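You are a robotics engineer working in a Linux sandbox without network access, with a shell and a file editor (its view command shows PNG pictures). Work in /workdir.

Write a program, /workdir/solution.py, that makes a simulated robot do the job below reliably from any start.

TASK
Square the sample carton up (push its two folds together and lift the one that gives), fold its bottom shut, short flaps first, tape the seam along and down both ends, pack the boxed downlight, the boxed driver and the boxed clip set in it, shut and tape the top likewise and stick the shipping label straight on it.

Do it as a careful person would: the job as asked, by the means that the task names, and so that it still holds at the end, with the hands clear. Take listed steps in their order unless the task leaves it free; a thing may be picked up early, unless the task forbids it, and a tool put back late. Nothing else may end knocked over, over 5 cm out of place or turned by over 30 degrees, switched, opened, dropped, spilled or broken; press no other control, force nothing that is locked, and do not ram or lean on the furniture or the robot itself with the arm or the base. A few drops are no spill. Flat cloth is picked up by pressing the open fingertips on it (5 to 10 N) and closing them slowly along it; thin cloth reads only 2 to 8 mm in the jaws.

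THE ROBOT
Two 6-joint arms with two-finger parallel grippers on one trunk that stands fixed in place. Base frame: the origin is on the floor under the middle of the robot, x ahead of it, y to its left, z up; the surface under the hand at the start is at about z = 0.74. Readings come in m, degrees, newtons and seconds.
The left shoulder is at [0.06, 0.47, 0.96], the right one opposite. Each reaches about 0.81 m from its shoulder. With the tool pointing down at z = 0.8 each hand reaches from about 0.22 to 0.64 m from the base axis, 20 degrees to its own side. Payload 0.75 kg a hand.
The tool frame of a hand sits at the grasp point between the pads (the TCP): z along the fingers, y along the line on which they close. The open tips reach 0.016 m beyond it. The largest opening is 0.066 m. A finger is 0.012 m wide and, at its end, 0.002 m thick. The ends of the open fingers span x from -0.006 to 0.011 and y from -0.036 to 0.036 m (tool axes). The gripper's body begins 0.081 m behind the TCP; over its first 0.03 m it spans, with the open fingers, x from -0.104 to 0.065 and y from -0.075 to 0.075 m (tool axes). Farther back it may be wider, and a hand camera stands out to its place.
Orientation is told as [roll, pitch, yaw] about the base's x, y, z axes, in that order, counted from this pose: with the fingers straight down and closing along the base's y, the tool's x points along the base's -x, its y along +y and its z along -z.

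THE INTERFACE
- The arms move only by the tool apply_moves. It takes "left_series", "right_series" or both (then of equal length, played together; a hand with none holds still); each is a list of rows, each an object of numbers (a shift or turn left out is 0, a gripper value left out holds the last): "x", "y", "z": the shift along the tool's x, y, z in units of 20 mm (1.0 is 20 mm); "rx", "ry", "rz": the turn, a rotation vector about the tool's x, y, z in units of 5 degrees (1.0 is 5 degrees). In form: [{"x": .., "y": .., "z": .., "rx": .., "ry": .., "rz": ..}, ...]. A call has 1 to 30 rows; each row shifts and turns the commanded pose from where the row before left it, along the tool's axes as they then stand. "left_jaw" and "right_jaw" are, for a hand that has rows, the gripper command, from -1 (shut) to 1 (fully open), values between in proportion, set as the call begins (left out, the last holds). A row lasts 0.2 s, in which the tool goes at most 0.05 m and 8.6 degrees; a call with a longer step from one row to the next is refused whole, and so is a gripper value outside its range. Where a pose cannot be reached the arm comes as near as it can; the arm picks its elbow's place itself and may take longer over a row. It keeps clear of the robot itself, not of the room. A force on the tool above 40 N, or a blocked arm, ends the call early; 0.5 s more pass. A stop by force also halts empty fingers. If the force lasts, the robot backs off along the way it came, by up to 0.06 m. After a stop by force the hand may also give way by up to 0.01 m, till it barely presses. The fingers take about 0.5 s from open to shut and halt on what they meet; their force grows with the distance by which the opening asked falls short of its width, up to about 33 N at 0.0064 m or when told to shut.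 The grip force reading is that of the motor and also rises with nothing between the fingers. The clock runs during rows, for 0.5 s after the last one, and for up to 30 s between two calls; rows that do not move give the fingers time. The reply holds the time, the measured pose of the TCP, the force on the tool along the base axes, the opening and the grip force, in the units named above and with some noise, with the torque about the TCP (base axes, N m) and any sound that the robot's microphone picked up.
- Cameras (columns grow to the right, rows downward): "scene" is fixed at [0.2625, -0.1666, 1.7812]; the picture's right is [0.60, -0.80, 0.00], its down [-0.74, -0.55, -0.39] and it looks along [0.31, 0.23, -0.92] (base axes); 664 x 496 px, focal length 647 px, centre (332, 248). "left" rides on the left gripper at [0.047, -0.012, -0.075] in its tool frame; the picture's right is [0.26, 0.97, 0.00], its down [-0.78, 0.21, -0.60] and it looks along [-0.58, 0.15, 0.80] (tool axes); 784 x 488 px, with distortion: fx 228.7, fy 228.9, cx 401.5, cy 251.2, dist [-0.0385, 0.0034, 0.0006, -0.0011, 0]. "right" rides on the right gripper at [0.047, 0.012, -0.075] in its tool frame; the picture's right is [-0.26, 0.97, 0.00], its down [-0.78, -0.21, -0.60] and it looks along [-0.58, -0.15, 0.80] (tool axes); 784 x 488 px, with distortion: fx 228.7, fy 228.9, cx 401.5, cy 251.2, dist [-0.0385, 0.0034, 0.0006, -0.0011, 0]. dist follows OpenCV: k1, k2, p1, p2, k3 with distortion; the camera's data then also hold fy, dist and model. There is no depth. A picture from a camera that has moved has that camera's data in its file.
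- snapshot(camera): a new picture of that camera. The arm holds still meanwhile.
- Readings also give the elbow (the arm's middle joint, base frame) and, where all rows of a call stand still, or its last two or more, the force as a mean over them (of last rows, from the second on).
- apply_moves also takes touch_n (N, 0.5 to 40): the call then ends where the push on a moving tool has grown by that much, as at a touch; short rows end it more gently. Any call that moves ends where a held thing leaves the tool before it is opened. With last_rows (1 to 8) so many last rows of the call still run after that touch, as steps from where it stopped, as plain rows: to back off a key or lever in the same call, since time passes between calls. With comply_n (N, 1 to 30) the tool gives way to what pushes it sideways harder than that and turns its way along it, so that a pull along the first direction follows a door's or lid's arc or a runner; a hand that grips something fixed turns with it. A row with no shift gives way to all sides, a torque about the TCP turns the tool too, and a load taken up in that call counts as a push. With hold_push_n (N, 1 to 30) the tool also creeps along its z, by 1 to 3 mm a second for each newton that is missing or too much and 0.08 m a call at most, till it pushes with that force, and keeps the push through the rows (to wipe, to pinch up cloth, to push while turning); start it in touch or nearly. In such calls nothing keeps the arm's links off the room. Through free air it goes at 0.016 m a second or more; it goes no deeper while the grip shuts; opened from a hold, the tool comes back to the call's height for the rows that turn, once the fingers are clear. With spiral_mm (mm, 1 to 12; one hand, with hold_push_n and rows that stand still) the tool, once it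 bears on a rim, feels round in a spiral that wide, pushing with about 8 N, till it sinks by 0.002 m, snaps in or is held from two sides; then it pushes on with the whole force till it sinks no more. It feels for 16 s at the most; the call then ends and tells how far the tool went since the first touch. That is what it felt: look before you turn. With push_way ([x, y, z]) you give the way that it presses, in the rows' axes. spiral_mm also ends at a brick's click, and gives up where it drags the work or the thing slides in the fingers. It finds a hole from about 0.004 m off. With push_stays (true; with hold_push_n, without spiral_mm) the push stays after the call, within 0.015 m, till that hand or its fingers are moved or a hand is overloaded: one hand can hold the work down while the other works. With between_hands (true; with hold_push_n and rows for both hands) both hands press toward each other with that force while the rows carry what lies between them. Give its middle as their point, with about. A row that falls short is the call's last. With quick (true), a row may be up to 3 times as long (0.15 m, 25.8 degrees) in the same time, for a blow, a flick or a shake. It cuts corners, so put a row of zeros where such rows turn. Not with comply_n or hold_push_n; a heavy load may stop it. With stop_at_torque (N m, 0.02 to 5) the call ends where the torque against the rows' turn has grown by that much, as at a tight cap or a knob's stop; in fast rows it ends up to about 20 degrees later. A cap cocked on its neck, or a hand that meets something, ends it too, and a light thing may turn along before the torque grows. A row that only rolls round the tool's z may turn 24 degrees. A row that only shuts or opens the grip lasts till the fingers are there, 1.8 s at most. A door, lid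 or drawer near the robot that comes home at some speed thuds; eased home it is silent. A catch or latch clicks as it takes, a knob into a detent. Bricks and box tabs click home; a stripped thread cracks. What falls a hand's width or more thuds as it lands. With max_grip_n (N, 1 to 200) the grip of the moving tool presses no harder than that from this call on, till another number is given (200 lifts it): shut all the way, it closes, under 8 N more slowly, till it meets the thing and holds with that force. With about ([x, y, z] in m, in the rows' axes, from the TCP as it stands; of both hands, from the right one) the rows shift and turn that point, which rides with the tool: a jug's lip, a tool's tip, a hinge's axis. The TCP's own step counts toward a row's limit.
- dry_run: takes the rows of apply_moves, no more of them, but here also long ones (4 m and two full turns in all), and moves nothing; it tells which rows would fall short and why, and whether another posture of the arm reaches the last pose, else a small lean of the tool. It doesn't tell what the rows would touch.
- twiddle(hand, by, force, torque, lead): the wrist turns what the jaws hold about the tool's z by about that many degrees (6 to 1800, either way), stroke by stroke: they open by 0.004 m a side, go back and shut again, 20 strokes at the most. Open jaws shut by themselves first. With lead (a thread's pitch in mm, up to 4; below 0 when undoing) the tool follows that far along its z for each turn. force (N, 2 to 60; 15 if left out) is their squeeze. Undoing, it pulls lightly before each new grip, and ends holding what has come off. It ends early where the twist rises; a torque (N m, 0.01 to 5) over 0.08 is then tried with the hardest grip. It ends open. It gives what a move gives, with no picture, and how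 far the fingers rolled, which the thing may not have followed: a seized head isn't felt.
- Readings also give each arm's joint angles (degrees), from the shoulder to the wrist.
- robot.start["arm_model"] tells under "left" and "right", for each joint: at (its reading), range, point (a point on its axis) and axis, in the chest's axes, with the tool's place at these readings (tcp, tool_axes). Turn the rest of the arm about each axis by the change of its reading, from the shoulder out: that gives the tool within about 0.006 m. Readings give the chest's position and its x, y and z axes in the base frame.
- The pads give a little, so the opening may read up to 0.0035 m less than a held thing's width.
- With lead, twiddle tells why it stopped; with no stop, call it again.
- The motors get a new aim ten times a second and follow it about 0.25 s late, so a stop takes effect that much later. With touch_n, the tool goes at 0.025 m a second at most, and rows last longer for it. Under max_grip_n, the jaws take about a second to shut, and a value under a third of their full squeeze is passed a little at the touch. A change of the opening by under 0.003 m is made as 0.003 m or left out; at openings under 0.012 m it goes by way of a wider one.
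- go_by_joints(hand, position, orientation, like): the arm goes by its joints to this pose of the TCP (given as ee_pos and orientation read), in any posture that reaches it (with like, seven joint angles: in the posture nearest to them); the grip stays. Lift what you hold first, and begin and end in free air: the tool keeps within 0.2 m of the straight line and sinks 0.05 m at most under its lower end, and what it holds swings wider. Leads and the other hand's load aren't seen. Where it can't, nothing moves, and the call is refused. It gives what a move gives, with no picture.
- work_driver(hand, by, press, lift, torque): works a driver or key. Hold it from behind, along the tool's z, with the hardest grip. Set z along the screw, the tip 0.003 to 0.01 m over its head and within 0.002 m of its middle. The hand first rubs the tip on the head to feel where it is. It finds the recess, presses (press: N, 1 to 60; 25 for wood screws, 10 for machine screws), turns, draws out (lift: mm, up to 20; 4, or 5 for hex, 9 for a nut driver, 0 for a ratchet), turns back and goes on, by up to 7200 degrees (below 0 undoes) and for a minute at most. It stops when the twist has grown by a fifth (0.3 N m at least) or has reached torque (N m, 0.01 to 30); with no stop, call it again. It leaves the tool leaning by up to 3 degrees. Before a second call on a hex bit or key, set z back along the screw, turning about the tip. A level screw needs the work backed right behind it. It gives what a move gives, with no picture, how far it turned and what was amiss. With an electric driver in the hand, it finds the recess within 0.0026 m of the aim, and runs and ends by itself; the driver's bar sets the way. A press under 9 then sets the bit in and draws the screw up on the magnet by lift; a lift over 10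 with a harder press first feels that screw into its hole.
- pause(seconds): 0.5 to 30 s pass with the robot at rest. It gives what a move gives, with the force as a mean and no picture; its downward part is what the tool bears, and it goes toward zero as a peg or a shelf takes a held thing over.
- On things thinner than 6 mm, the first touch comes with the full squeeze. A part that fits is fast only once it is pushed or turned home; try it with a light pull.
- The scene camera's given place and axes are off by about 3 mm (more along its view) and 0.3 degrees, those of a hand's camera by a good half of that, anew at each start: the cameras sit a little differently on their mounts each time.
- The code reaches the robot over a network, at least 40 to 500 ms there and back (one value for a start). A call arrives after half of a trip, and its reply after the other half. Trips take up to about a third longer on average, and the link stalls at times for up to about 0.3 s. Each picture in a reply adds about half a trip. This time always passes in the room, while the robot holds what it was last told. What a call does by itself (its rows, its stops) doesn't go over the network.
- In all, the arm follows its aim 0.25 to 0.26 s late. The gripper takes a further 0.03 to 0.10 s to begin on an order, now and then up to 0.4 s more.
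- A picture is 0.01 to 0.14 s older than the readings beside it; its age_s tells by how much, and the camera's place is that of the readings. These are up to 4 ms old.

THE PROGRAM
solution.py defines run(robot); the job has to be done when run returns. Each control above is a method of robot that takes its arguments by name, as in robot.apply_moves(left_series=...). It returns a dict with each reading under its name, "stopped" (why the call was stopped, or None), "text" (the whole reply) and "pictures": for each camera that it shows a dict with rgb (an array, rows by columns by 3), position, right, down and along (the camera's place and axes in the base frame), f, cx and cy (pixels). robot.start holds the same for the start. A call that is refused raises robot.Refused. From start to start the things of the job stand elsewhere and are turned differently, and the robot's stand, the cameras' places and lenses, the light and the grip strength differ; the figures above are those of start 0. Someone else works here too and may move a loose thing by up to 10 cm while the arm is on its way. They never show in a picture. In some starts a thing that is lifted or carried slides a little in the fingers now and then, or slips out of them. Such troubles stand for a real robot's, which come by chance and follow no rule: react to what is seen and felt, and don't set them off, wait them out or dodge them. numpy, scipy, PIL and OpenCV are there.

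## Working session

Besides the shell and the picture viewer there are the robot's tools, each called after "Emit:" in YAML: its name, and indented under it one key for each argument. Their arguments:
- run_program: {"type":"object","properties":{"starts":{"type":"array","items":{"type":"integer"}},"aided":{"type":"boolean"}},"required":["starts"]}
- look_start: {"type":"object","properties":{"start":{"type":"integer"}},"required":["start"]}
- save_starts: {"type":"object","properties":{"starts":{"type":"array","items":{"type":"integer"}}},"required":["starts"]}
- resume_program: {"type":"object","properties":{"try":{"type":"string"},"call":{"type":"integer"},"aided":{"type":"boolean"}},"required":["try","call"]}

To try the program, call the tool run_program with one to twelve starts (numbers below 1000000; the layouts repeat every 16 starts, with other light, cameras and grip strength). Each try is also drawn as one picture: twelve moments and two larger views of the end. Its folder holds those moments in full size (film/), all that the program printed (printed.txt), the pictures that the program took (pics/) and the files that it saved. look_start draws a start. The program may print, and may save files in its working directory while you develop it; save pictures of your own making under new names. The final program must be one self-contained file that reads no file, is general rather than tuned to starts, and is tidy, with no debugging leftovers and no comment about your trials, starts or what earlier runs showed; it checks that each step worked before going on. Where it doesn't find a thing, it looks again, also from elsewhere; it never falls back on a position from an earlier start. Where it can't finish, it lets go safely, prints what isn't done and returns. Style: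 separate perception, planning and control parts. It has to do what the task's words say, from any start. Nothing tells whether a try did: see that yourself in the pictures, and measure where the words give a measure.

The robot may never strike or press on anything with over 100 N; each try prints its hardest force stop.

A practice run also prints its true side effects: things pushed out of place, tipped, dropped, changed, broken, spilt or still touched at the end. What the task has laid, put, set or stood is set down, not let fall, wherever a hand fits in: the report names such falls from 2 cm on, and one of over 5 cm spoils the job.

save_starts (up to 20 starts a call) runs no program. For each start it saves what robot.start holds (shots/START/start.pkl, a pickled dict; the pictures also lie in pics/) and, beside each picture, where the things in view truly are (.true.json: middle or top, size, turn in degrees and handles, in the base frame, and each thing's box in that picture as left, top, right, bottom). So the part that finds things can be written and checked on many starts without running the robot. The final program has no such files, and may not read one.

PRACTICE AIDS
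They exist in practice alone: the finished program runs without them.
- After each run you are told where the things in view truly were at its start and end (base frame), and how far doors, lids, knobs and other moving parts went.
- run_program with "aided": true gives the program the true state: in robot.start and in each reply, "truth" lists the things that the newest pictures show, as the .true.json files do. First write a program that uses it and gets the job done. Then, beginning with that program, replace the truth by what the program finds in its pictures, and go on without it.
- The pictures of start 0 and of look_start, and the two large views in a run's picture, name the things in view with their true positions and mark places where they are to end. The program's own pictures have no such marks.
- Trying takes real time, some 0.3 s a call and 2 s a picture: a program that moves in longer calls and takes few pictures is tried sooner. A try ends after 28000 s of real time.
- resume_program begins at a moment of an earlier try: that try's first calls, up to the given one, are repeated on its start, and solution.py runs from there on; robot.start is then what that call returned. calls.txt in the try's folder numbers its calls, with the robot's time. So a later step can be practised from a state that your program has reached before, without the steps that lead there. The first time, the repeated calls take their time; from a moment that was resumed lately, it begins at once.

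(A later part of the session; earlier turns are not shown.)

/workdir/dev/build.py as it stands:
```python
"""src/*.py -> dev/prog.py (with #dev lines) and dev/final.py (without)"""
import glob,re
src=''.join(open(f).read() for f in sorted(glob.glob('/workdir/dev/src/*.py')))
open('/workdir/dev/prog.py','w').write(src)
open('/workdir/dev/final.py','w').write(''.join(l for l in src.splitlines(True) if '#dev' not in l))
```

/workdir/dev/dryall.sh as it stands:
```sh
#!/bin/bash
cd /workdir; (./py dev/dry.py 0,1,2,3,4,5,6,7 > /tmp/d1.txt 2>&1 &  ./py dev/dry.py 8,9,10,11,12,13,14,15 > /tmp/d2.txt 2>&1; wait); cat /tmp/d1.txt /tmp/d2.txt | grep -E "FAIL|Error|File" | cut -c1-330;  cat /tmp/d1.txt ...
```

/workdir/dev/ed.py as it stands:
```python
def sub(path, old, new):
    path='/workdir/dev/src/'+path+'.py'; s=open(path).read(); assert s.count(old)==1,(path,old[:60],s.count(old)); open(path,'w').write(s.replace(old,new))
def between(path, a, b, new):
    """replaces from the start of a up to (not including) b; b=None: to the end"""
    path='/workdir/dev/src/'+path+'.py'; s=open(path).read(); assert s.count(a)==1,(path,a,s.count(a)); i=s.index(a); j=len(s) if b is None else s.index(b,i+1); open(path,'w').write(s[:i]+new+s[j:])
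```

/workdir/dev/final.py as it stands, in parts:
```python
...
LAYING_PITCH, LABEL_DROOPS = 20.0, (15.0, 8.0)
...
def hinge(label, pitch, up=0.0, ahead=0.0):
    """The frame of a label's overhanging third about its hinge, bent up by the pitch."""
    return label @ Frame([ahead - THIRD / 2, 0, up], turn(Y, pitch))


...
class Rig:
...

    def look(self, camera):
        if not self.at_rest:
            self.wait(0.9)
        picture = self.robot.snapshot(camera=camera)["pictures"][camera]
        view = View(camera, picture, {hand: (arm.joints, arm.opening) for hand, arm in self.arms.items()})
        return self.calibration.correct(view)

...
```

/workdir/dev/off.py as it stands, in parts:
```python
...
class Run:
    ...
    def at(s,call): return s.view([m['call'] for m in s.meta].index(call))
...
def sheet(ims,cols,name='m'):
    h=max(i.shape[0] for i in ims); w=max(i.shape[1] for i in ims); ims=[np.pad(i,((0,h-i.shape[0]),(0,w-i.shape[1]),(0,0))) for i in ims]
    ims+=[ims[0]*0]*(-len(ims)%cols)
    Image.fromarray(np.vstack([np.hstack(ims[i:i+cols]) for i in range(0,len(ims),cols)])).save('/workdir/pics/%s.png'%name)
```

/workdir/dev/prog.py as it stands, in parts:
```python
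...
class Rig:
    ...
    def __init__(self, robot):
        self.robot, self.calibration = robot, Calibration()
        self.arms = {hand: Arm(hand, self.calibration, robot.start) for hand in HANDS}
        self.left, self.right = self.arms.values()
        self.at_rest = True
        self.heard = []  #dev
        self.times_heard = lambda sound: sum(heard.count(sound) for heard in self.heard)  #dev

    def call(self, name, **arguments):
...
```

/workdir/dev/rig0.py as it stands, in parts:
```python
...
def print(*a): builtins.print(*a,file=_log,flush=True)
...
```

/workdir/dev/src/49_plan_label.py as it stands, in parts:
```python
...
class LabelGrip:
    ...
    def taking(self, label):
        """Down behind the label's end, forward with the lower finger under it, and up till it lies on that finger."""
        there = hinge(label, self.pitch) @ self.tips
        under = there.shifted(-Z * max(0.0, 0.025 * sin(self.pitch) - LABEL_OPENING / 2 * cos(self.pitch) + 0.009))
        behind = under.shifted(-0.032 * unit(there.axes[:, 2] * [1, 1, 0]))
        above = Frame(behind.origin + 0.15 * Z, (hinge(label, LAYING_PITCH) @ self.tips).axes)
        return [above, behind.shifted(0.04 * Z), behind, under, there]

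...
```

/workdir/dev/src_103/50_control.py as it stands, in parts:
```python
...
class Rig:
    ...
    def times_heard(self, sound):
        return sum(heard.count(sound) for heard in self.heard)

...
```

```bash
cd /workdir; cat dev/off.py | head -70; sed -n '/^def fit_place/,/^def locate/p' dev/src/30_perception.py; sed -n '/^def resting_gun/,/^def \|^class /p' dev/src/*.py | head -30; grep -n "GUN_RESTS\|^GUN_COLOURS" dev/src/*.py
```

```text
"""offline helpers: load the views of a run"""
import sys; sys.path.insert(0,'/workdir/dev')
from prog import *
import prog,pickle,glob,json,time,cmodel,os
from PIL import Image
np.set_printoptions(suppress=True,linewidth=220,precision=1)
def rundir(r): return r if r.startswith('/') else '/workdir/runs/'+r if os.path.isdir('/workdir/runs/'+r) else sorted(glob.glob('/workdir/runs/%s*'%r))[-1]
class Run:
    def __init__(s,r):
        s.dir=rundir(r); d=pickle.load(open(s.dir+'/dev.pkl','rb')); s.job,s.meta,s.moves=d['job'],d['views'],d['moves']; s.cal=s.job.rig.calibration; s.asks=d.get('asks')
        s.files=[f for f in sorted(glob.glob(s.dir+'/pics/*.png'),key=lambda f:int(os.path.basename(f).split('_')[0])) if not os.path.basename(f).startswith('000')][-len(s.meta):]
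    def view(s,i,correct=True):
        m=s.meta[i]; f=s.files[i]; pic=json.load(open(f[:-4]+'.json')); pic['rgb']=np.array(Image.open(f)); assert m['camera'] in f
        v=View(m['camera'],pic,m['arms']); v.meta=m; v.call=m['call']; v.age=pic.get('age_s')
        s.cal.correct(v)
        return v
    def at(s,call): return s.view([m['call'] for m in s.meta].index(call))
    def truth(s,upto=None):
        out={}
        for m in s.meta[:upto]: out.update({t['name']:t for t in m['truth'] or []})
        return out
def draw(view,*solids,scale=1,im=None):
    im=cv2.resize(view.rgb.astype('u1'),None,fx=scale,fy=scale,interpolation=cv2.INTER_CUBIC) if im is None else im
    for S,c in zip(solids,[(0,0,255),(0,255,0),(255,0,255),(0,255,255),(255,255,0),(255,0,0)]*3):
        which,local,_=S.outline(view.frame.origin,3/view.focal[0],1.5/view.focal[0]); P=S.points(which,local)
        if len(P):
            for u in view.project(P[view.sees(P)]): cv2.circle(im,(int((u[0]+.5)*scale),int((u[1]+.5)*scale)),1 if scale>1 else 0,c,-1)
    return im
def crop(view,im,point,w,h,scale=1):
    u=(view.project(point)[0]*scale).astype(int); im=np.pad(im,((h,h),(w,w),(0,0))); u=np.clip(u,0,np.array(im.shape[1::-1])-2*np.array([w,h]))+[w,h]
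    return im[u[1]-h//2:u[1]+h//2,u[0]-w//2:u[0]+w//2]
def sheet(ims,cols,name='m'):
    h=max(i.shape[0] for i in ims); w=max(i.shape[1] for i in ims); ims=[np.pad(i,((0,h-i.shape[0]),(0,w-i.shape[1]),(0,0))) for i in ims]
    ims+=[ims[0]*0]*(-len(ims)%cols)
    Image.fromarray(np.vstack([np.hstack(ims[i:i+cols]) for i in range(0,len(ims),cols)])).save('/workdir/pics/%s.png'%name)
def fit_place(views, colours, shape, height, place, screen=None, lenient=False, least=0.65):
    """The fit of x, y and yaw from a rough place, or None. The smaller the share that fits, the more edges it takes."""
    views = nearest_views(views, np.r_[place[:2], height])
    if not views:
        return None
    reaches, slack = ((12, 8, 6), 0.004) if lenient else ((12, 6, 4), 0.0018)
    fit = fit_outline(views, colours, shape, place, [0.012, 0.012, 6], reaches, screen, slack)
    enough = fit.share > least and fit.matched >= max(15, 340 - 500 * fit.share)
    return fit if enough and fit.doubt[:2].max() < 0.003 else None


def locate(views, colours, shapes, height, yaws, near=None, screen=None, area=WORK_AREA):
def resting_gun(x, y, yaw, rest=GUN_RESTS[0]):
    return standing(x, y, TABLE, yaw) @ rest


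# The label about its middle, x pointing along it toward its feeder.
THIRD, LABEL_HALF = 0.038, np.array([0.057, 0.038, 0.0002])
LABEL = Solids([block(-LABEL_HALF, LABEL_HALF)])
FEEDER_HEIGHT = 0.075
FEEDER = Solids([block([-0.034, -0.06, -FEEDER_HEIGHT], [0.086, 0.06, 0.0])])


def drooping_label(held, droops):
dev/src/20_shapes.py:206:GUN_RESTS = [Frame(height * Z, turn(Y, -pitch) @ turn(X, roll))
dev/src/20_shapes.py:215:def resting_gun(x, y, yaw, rest=GUN_RESTS[0]):
dev/src/30_perception.py:403:GUN_COLOURS = [HUB, HUB, HUB, replace(TAPE, on_dark=True)]
dev/src/30_perception.py:482:    shapes = [lambda v, rest=rest: gun_parts(resting_gun(*v, rest)) for rest in GUN_RESTS]
dev/src/30_perception.py:484:    return found and resting_gun(*found[1], GUN_RESTS[found[0]])
```

```bash
cd /workdir; cat > /tmp/e.py <<'E'
from ed import *
sub('49_plan_label','''        return [''','''        return [''') if False else None
E
sed -n 34,40p dev/src/49_plan_label.py; sed -n 185,216p dev/src/20_shapes.py
cat > dev/t_over.py <<'E'
from off import *
import sys
for r,lo,hi in (('104_start2',130,140),('104_start10',134,142),('104_start9',117,126)):
    R=Run(r); calls=[m['call'] for m in R.meta]
    idx=[i for i,c in enumerate(calls) if lo<=c<=hi]
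    print(r,[(calls[i],R.meta[i]['camera']) for i in idx])
    prev=[i for i,c in enumerate(calls) if c<=lo][-3:]
    print('prev',[(calls[i],R.meta[i]['camera']) for i in prev])
    for i in idx[:3]:
        t=[t for t in R.meta[i]['truth'] or [] if 'gun' in t['name']]
        print(calls[i],R.meta[i]['camera'],[(x.get('middle') or x.get('top'),x.get('turn')) for x in t])
E
./py dev/t_over.py; grep -n "ELSEWHERE\|est \|MOVE" runs/104_start2/log.txt | sed -n 1,30p | cut -c1-200
```

```text
        return [above, behind.shifted(0.04 * Z), behind, under, there]

    def peeling(self, label):
        return [hinge(label, pitch, up, ahead) @ self.tips
                for pitch, up, ahead in ((self.pitch, 0.02, -0.015), (self.pitch, 0.05, -0.025), (LAYING_PITCH, 0.14, -0.03))]

    def laying(self, place):

def lying_box(size, x, y, yaw, floor=TABLE):
    return Box(standing(x, y, floor + size[2] / 2, yaw), np.array(size))


# The tape gun about the middle of its bulk: x from handle to roller, y toward the roll, z across the tape.
GUN_HALF_WIDTH = 0.029
GUN_GRIP = Frame([-0.05, -0.0162, -0.008], turn(Z, 180) @ DOWN)
ROLLER, ROLLER_RADIUS = np.array([0.1425, -0.0515, 0.0]), 0.011
ROLL, ROLL_RADIUS, HUB_RADIUS, TAPE_HALF = (0.0365, 0.0102), 0.053, 0.036, 0.025
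GUN_HANDLE = Solids([block([-0.152, -0.0264, -0.0147], [-0.024, -0.006, 0.0147])])
GUN_HUBS = [Solids(disc(*ROLL, HUB_RADIUS, z - 0.0005, z + 0.0005, 12)) for z in (TAPE_HALF, -TAPE_HALF)]
GUN_ROLL = Solids(disc(*ROLL, ROLL_RADIUS, -TAPE_HALF, TAPE_HALF, 12))
GUN_TAPE = GUN_ROLL + Solids(disc(*ROLLER[:2], ROLLER_RADIUS, -TAPE_HALF, TAPE_HALF, 4) + [
    ([0.114, -0.0002, 0.0], turn(Z, -50.2), [0.0576, 0.0003, TAPE_HALF])])
GUN_PLATE = Solids([block([-0.038, -0.03, -0.029], [0.069, 0.027, -0.026]),
                    ([0.09, -0.016, -0.0275], turn(Z, -43), [0.055, 0.016, 0.0015]),
                    ([0.05, -0.031, -0.0275], turn(Z, -8), [0.089, 0.01, 0.0015])])
GUN_BULK = GUN_HANDLE + GUN_ROLL + Solids([block([-0.03, -0.03, -0.029], [0.09, 0.01, 0.025]),
                                           block([0.09, -0.063, -0.029], [0.154, -0.015, 0.027])])
# How it can rest: on its plate as it should, on its other side, upside down on its roll, and upright on its roller.
GUN_RESTS = [Frame(height * Z, turn(Y, -pitch) @ turn(X, roll))
             for height, pitch, roll in ((GUN_HALF_WIDTH, 0, 0), (0.027, 3.6, 180), (0.049, 20.5, -90), (0.045, 7, 90))]


def hanging(slip):
    """The gun against where it would be if ideally held, after a shift along its axes and a turn about the grip."""
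    return Frame(GUN_GRIP.origin, spin(slip[3:])) @ Frame(slip[:3] - GUN_GRIP.origin)


def resting_gun(x, y, yaw, rest=GUN_RESTS[0]):
    return standing(x, y, TABLE, yaw) @ rest
104_start2 [(134, 'scene'), (135, 'left'), (136, 'right'), (139, 'left')]
prev [(122, 'right'), (125, 'right'), (128, 'right')]
134 scene [(None, None)]
135 left [(None, None)]
136 right [(None, None)]
104_start10 [(134, 'right'), (138, 'scene'), (139, 'left'), (140, 'right')]
prev [(132, 'scene'), (133, 'left'), (134, 'right')]
134 right []
138 scene [(None, None)]
139 left [(None, None)]
104_start9 [(117, 'right'), (121, 'scene'), (122, 'left'), (123, 'right'), (126, 'left')]
prev [(115, 'scene'), (116, 'left'), (117, 'right')]
117 right []
121 scene [(None, None)]
122 left [(None, None)]
2:65/96 C flat est [ 379 -101  746] yaw 90.2 th 2 up [0 0 0 0] | true [ 375 -104  747] yaw 90.0 top [100   0   0] th=2
5:69/108 T est [ 404. -453.  769.] 6 red tape gun [ 399 -457  769] yaw 5.0 tilt 0
8:75/117 T est [ 405. -454.  769.] 5 red tape gun [ 399 -457  769] yaw 5.0 tilt 0
19:116/181 ELSEWHERE tape gun right 
20:130/233 T est [ 582. -635.  767.] 133 red tape gun [ 577 -638  767] yaw 133.0 tilt 176
21:130/233    MOVE GUN 200 13 [ 629.1 -707.8  755. ] [ 0.2 -0.2 -0.9]
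22:136/264 ELSEWHERE tape gun left 
25:161/358 C seen 249/249 doubt 0.3 [249] [] est [ 378 -102  746] yaw 90.2 th 2 up [0 0 0 0] | true [ 375 -104  745] yaw 90.1 top [100   0   0] th=2
26:164/358 ELSEWHERE tape gun right 249/249 doubt 0.3 [249] []
27:181/413 T est [ 583. -636.  767.] 133 red tape gun [ 577 -638  767] yaw 133.0 tilt 176
28:181/413    MOVE GUN 200 13 [ 628.7 -709.5  755. ] [ 0.2 -0.3 -0.9]
29:187/423 ELSEWHERE tape gun left 249/249 doubt 0.3 [249] []
```

```bash
cd /workdir; cat > /tmp/e.py <<'E'
from ed import *
sub('49_plan_label','''        return [hinge(label, pitch, up, ahead) @ self.tips
                for pitch, up, ahead in ((self.pitch, 0.02, -0.015), (self.pitch, 0.05, -0.025), (LAYING_PITCH, 0.14, -0.03))]
''','''        stages = (self.pitch, 0.02, -0.015), (self.pitch, 0.05, -0.025), (LAYING_PITCH, 0.14, -0.03)
        return [hinge(label, pitch, up, ahead) @ self.tips for pitch, up, ahead in stages]
''')
E
./py /tmp/e.py; python3 dev/build.py
cat > dev/t_over.py <<'E'
from off import *
ims=[]
for r,cs in (('104_start2',(134,136)),('104_start10',(138,140)),('104_start9',(121,123))):
    R=Run(r)
    for c in cs:
        v=R.at(c); ims.append(cv2.resize(v.rgb.astype('u1'),None,fx=0.8,fy=0.8))
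sheet(ims,2)
E
./py dev/t_over.py
```

```text
(no output)
```

View /workdir/pics/m.png

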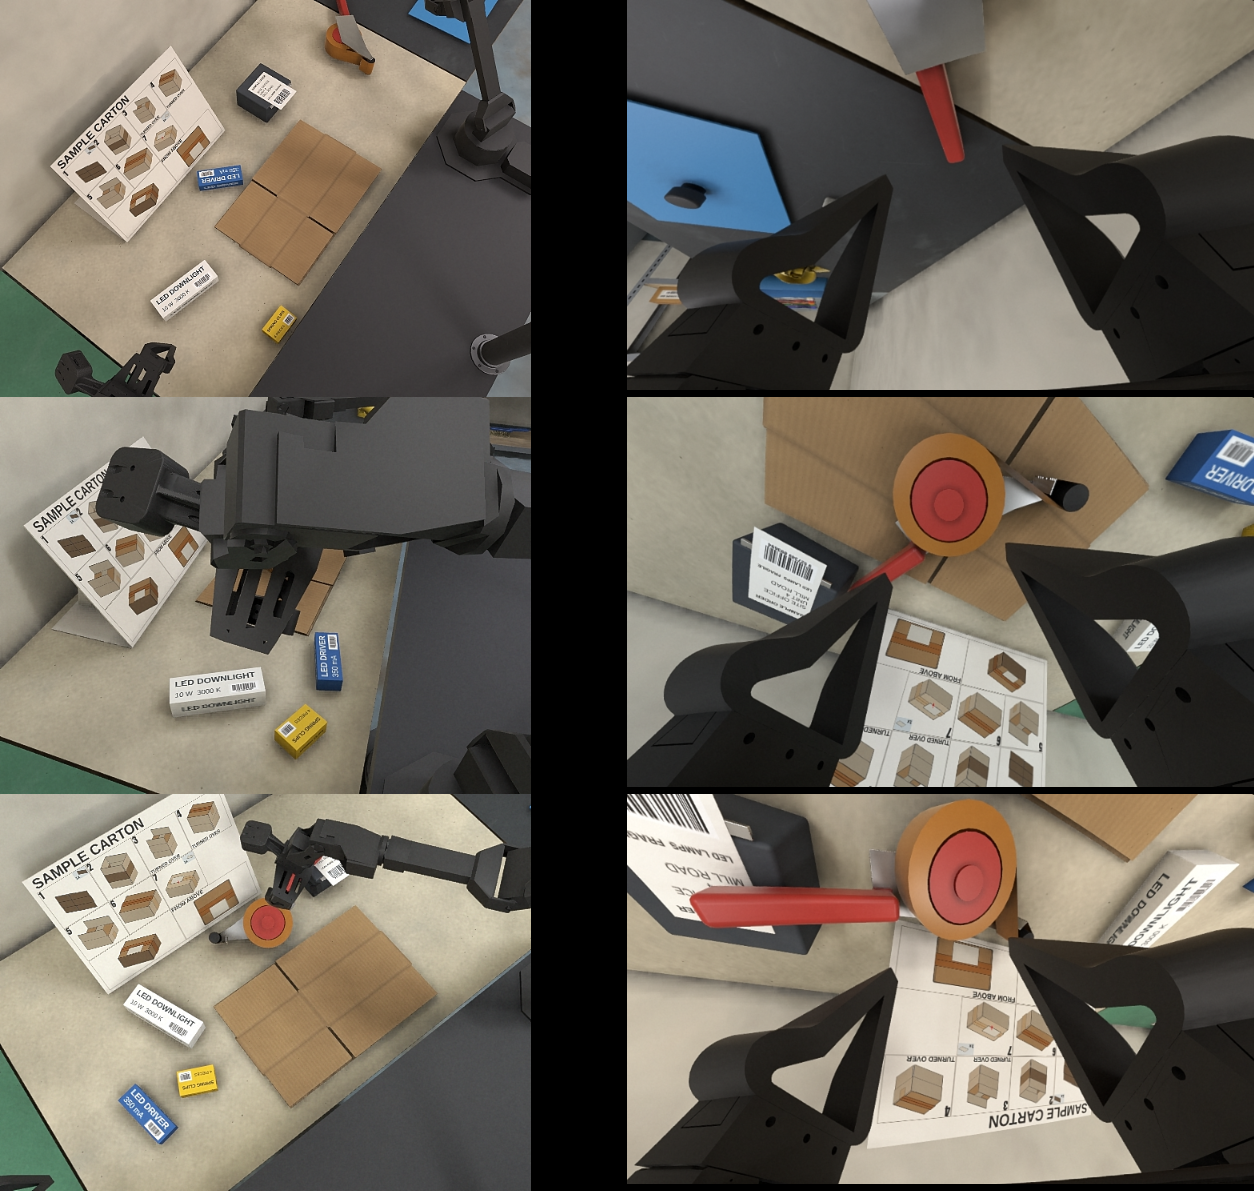

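```bash
cd /workdir; python3 dev/build.py; dev/dryall.sh 2>&1 | tail -8; cp dev/final.py solution.py; python3 -c "import solution"; rm -rf dev/src_105; cp -r dev/src dev/src_105; sed -n '/^class Job/,/def park/p;/^def run/,$p' solution.py
```

```text
  File "/workdir/dev/prog.py", line 3003, in tape_seam
  File "/workdir/dev/prog.py", line 2971, in tape_top
AttributeError: 'DryRig' object has no attribute 'times_heard'
  File "/workdir/dev/dry.py", line 76, in <module>
  File "/workdir/dev/prog.py", line 2804, in seal
  File "/workdir/dev/prog.py", line 3003, in tape_seam
  File "/workdir/dev/prog.py", line 2971, in tape_top
AttributeError: 'DryRig' object has no attribute 'times_heard'
class Job:
    """The steps of the job, and what is known of the things. A step may be begun anew after a trouble."""

    def __init__(self, robot):
        self.rig = Rig(robot)
        self.left, self.right = self.rig.left, self.rig.right
        self.scene = self.work = self.carton = None
        self.expected = []
        self.box_grip = self.label_grip = None
        self.gun_start = self.gun_home = self.gun_lift = self.hold = None

    def steps(self):
        return [("finding the things", self.learn_arms),
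                ("making room", self.make_room),
                ("squaring the carton up", self.square_up),
                ("standing it up", self.stand_up),
                ("folding the bottom's short flaps", self.fold_short_flaps),
                ("shutting and taping the bottom", self.seal),
                ("turning the carton over", self.turn_over),
                *[("packing the " + name, partial(self.pack, name)) for name in BOX_SIZES],
                ("folding the top's short flaps", self.fold_short_flaps),
                ("shutting and taping the top", self.seal),
                ("laying the label on", self.lay_label),
                ("pressing the label on", self.press_label),
                ("putting the tape gun back", self.return_gun)]

    # ---- troubles

    def persist(self, step, hands=HANDS, tries=3):
        """Does a step. After a trouble it lets go with these hands, looks at the carton, and begins anew."""
        for tried in range(1, tries + 1):
            try:
                if tried > 1 and self.scene:
                    self.see_carton()
                return step()
            except Exception as trouble:
                print("Trouble:", trouble)
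                for hand in hands[::-1]:
                    self.let_go(hand)
                if tried == tries:
                    raise

    def let_go(self, hand):
        """Puts back what a hand still holds, opens it, backs it off and parks it."""
        rig, arm = self.rig, self.rig.arms[hand]
        with suppress(Trouble):
            if arm.load == "tape gun" and arm.opening > 0.012:
                self.put_gun_back()
            elif arm.load in BOX_SIZES and arm.opening > 0.02:
                spot = self.scene.boxes[arm.load]
                above = 0.2 * (not self.carton.lies and norm((arm.aim.origin - spot.frame.origin)[:2]) > 0.06)
                rig.move(**{hand: [arm.aim.shifted(Z * max(0.0, TABLE + 0.06 + above - arm.aim.origin[2]))]}, speed=0.08)
                self.set_down(hand, spot, above)
        arm.unload()
        if not arm.parked:
            with suppress(Trouble):
                rig.grip(hand, min(WIDEST, arm.opening + 0.015))
                rig.move(**{hand: [arm.aim.pushing().shifted(0.01 * Z - 0.04 * arm.aim.axes[:, 2])]}, speed=0.05)
            with suppress(Trouble):
                self.park(hand)

    # ---- getting about

    def park(self, *hands):
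def run(robot):
    job = Job(robot)
    steps = job.steps()
    for done, (_, step) in enumerate(steps):
        try:
            job.persist(step)
        except Exception:
            print("Not done:", "; ".join(words for words, _ in steps[done:]))
            return
    print("The carton is packed, taped and labelled.")
```

```bash
cd /workdir; cat > /tmp/e.py <<'E'
from ed import *
sub('50_control','''        self.times_heard = lambda sound: sum(heard.count(sound) for heard in self.heard)  #dev
''','')
sub('50_control','''    def look(self, camera):
''','''    def times_heard(self, sound): return sum(heard.count(sound) for heard in self.heard)  #dev
    def look(self, camera):
''')
E
./py /tmp/e.py; python3 dev/build.py; cmp dev/final.py solution.py && echo same; dev/dryall.sh 2>&1 | tail -8; rm -rf dev/src_105; cp -r dev/src dev/src_105
```

```text
same
B near (pick_box) 30 x6;B near (set_down) 31 x4;G left (tape_top) 10 x32;hands (dab) 9 x16;hands (fold_short_flaps) 2 x32;hands (press) 4 x32;l carton (put_in) -2 x48;l downlight (overbend) 6 x2;l downlight (tumble) 5 x1;l fixt (bend_far_flap) 8 x14;l fixt (pick_box) 5 x4;l joint (pick_box) 4 x1;l joint (press_label) 4 x1;l joint (set_down) 4 x1;r carton (lay_label) -1 x16;r fixt (lay_label) 8 x6;r joint (pick_box) 3 x1;r sing (tape_top) 6 x3;
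```

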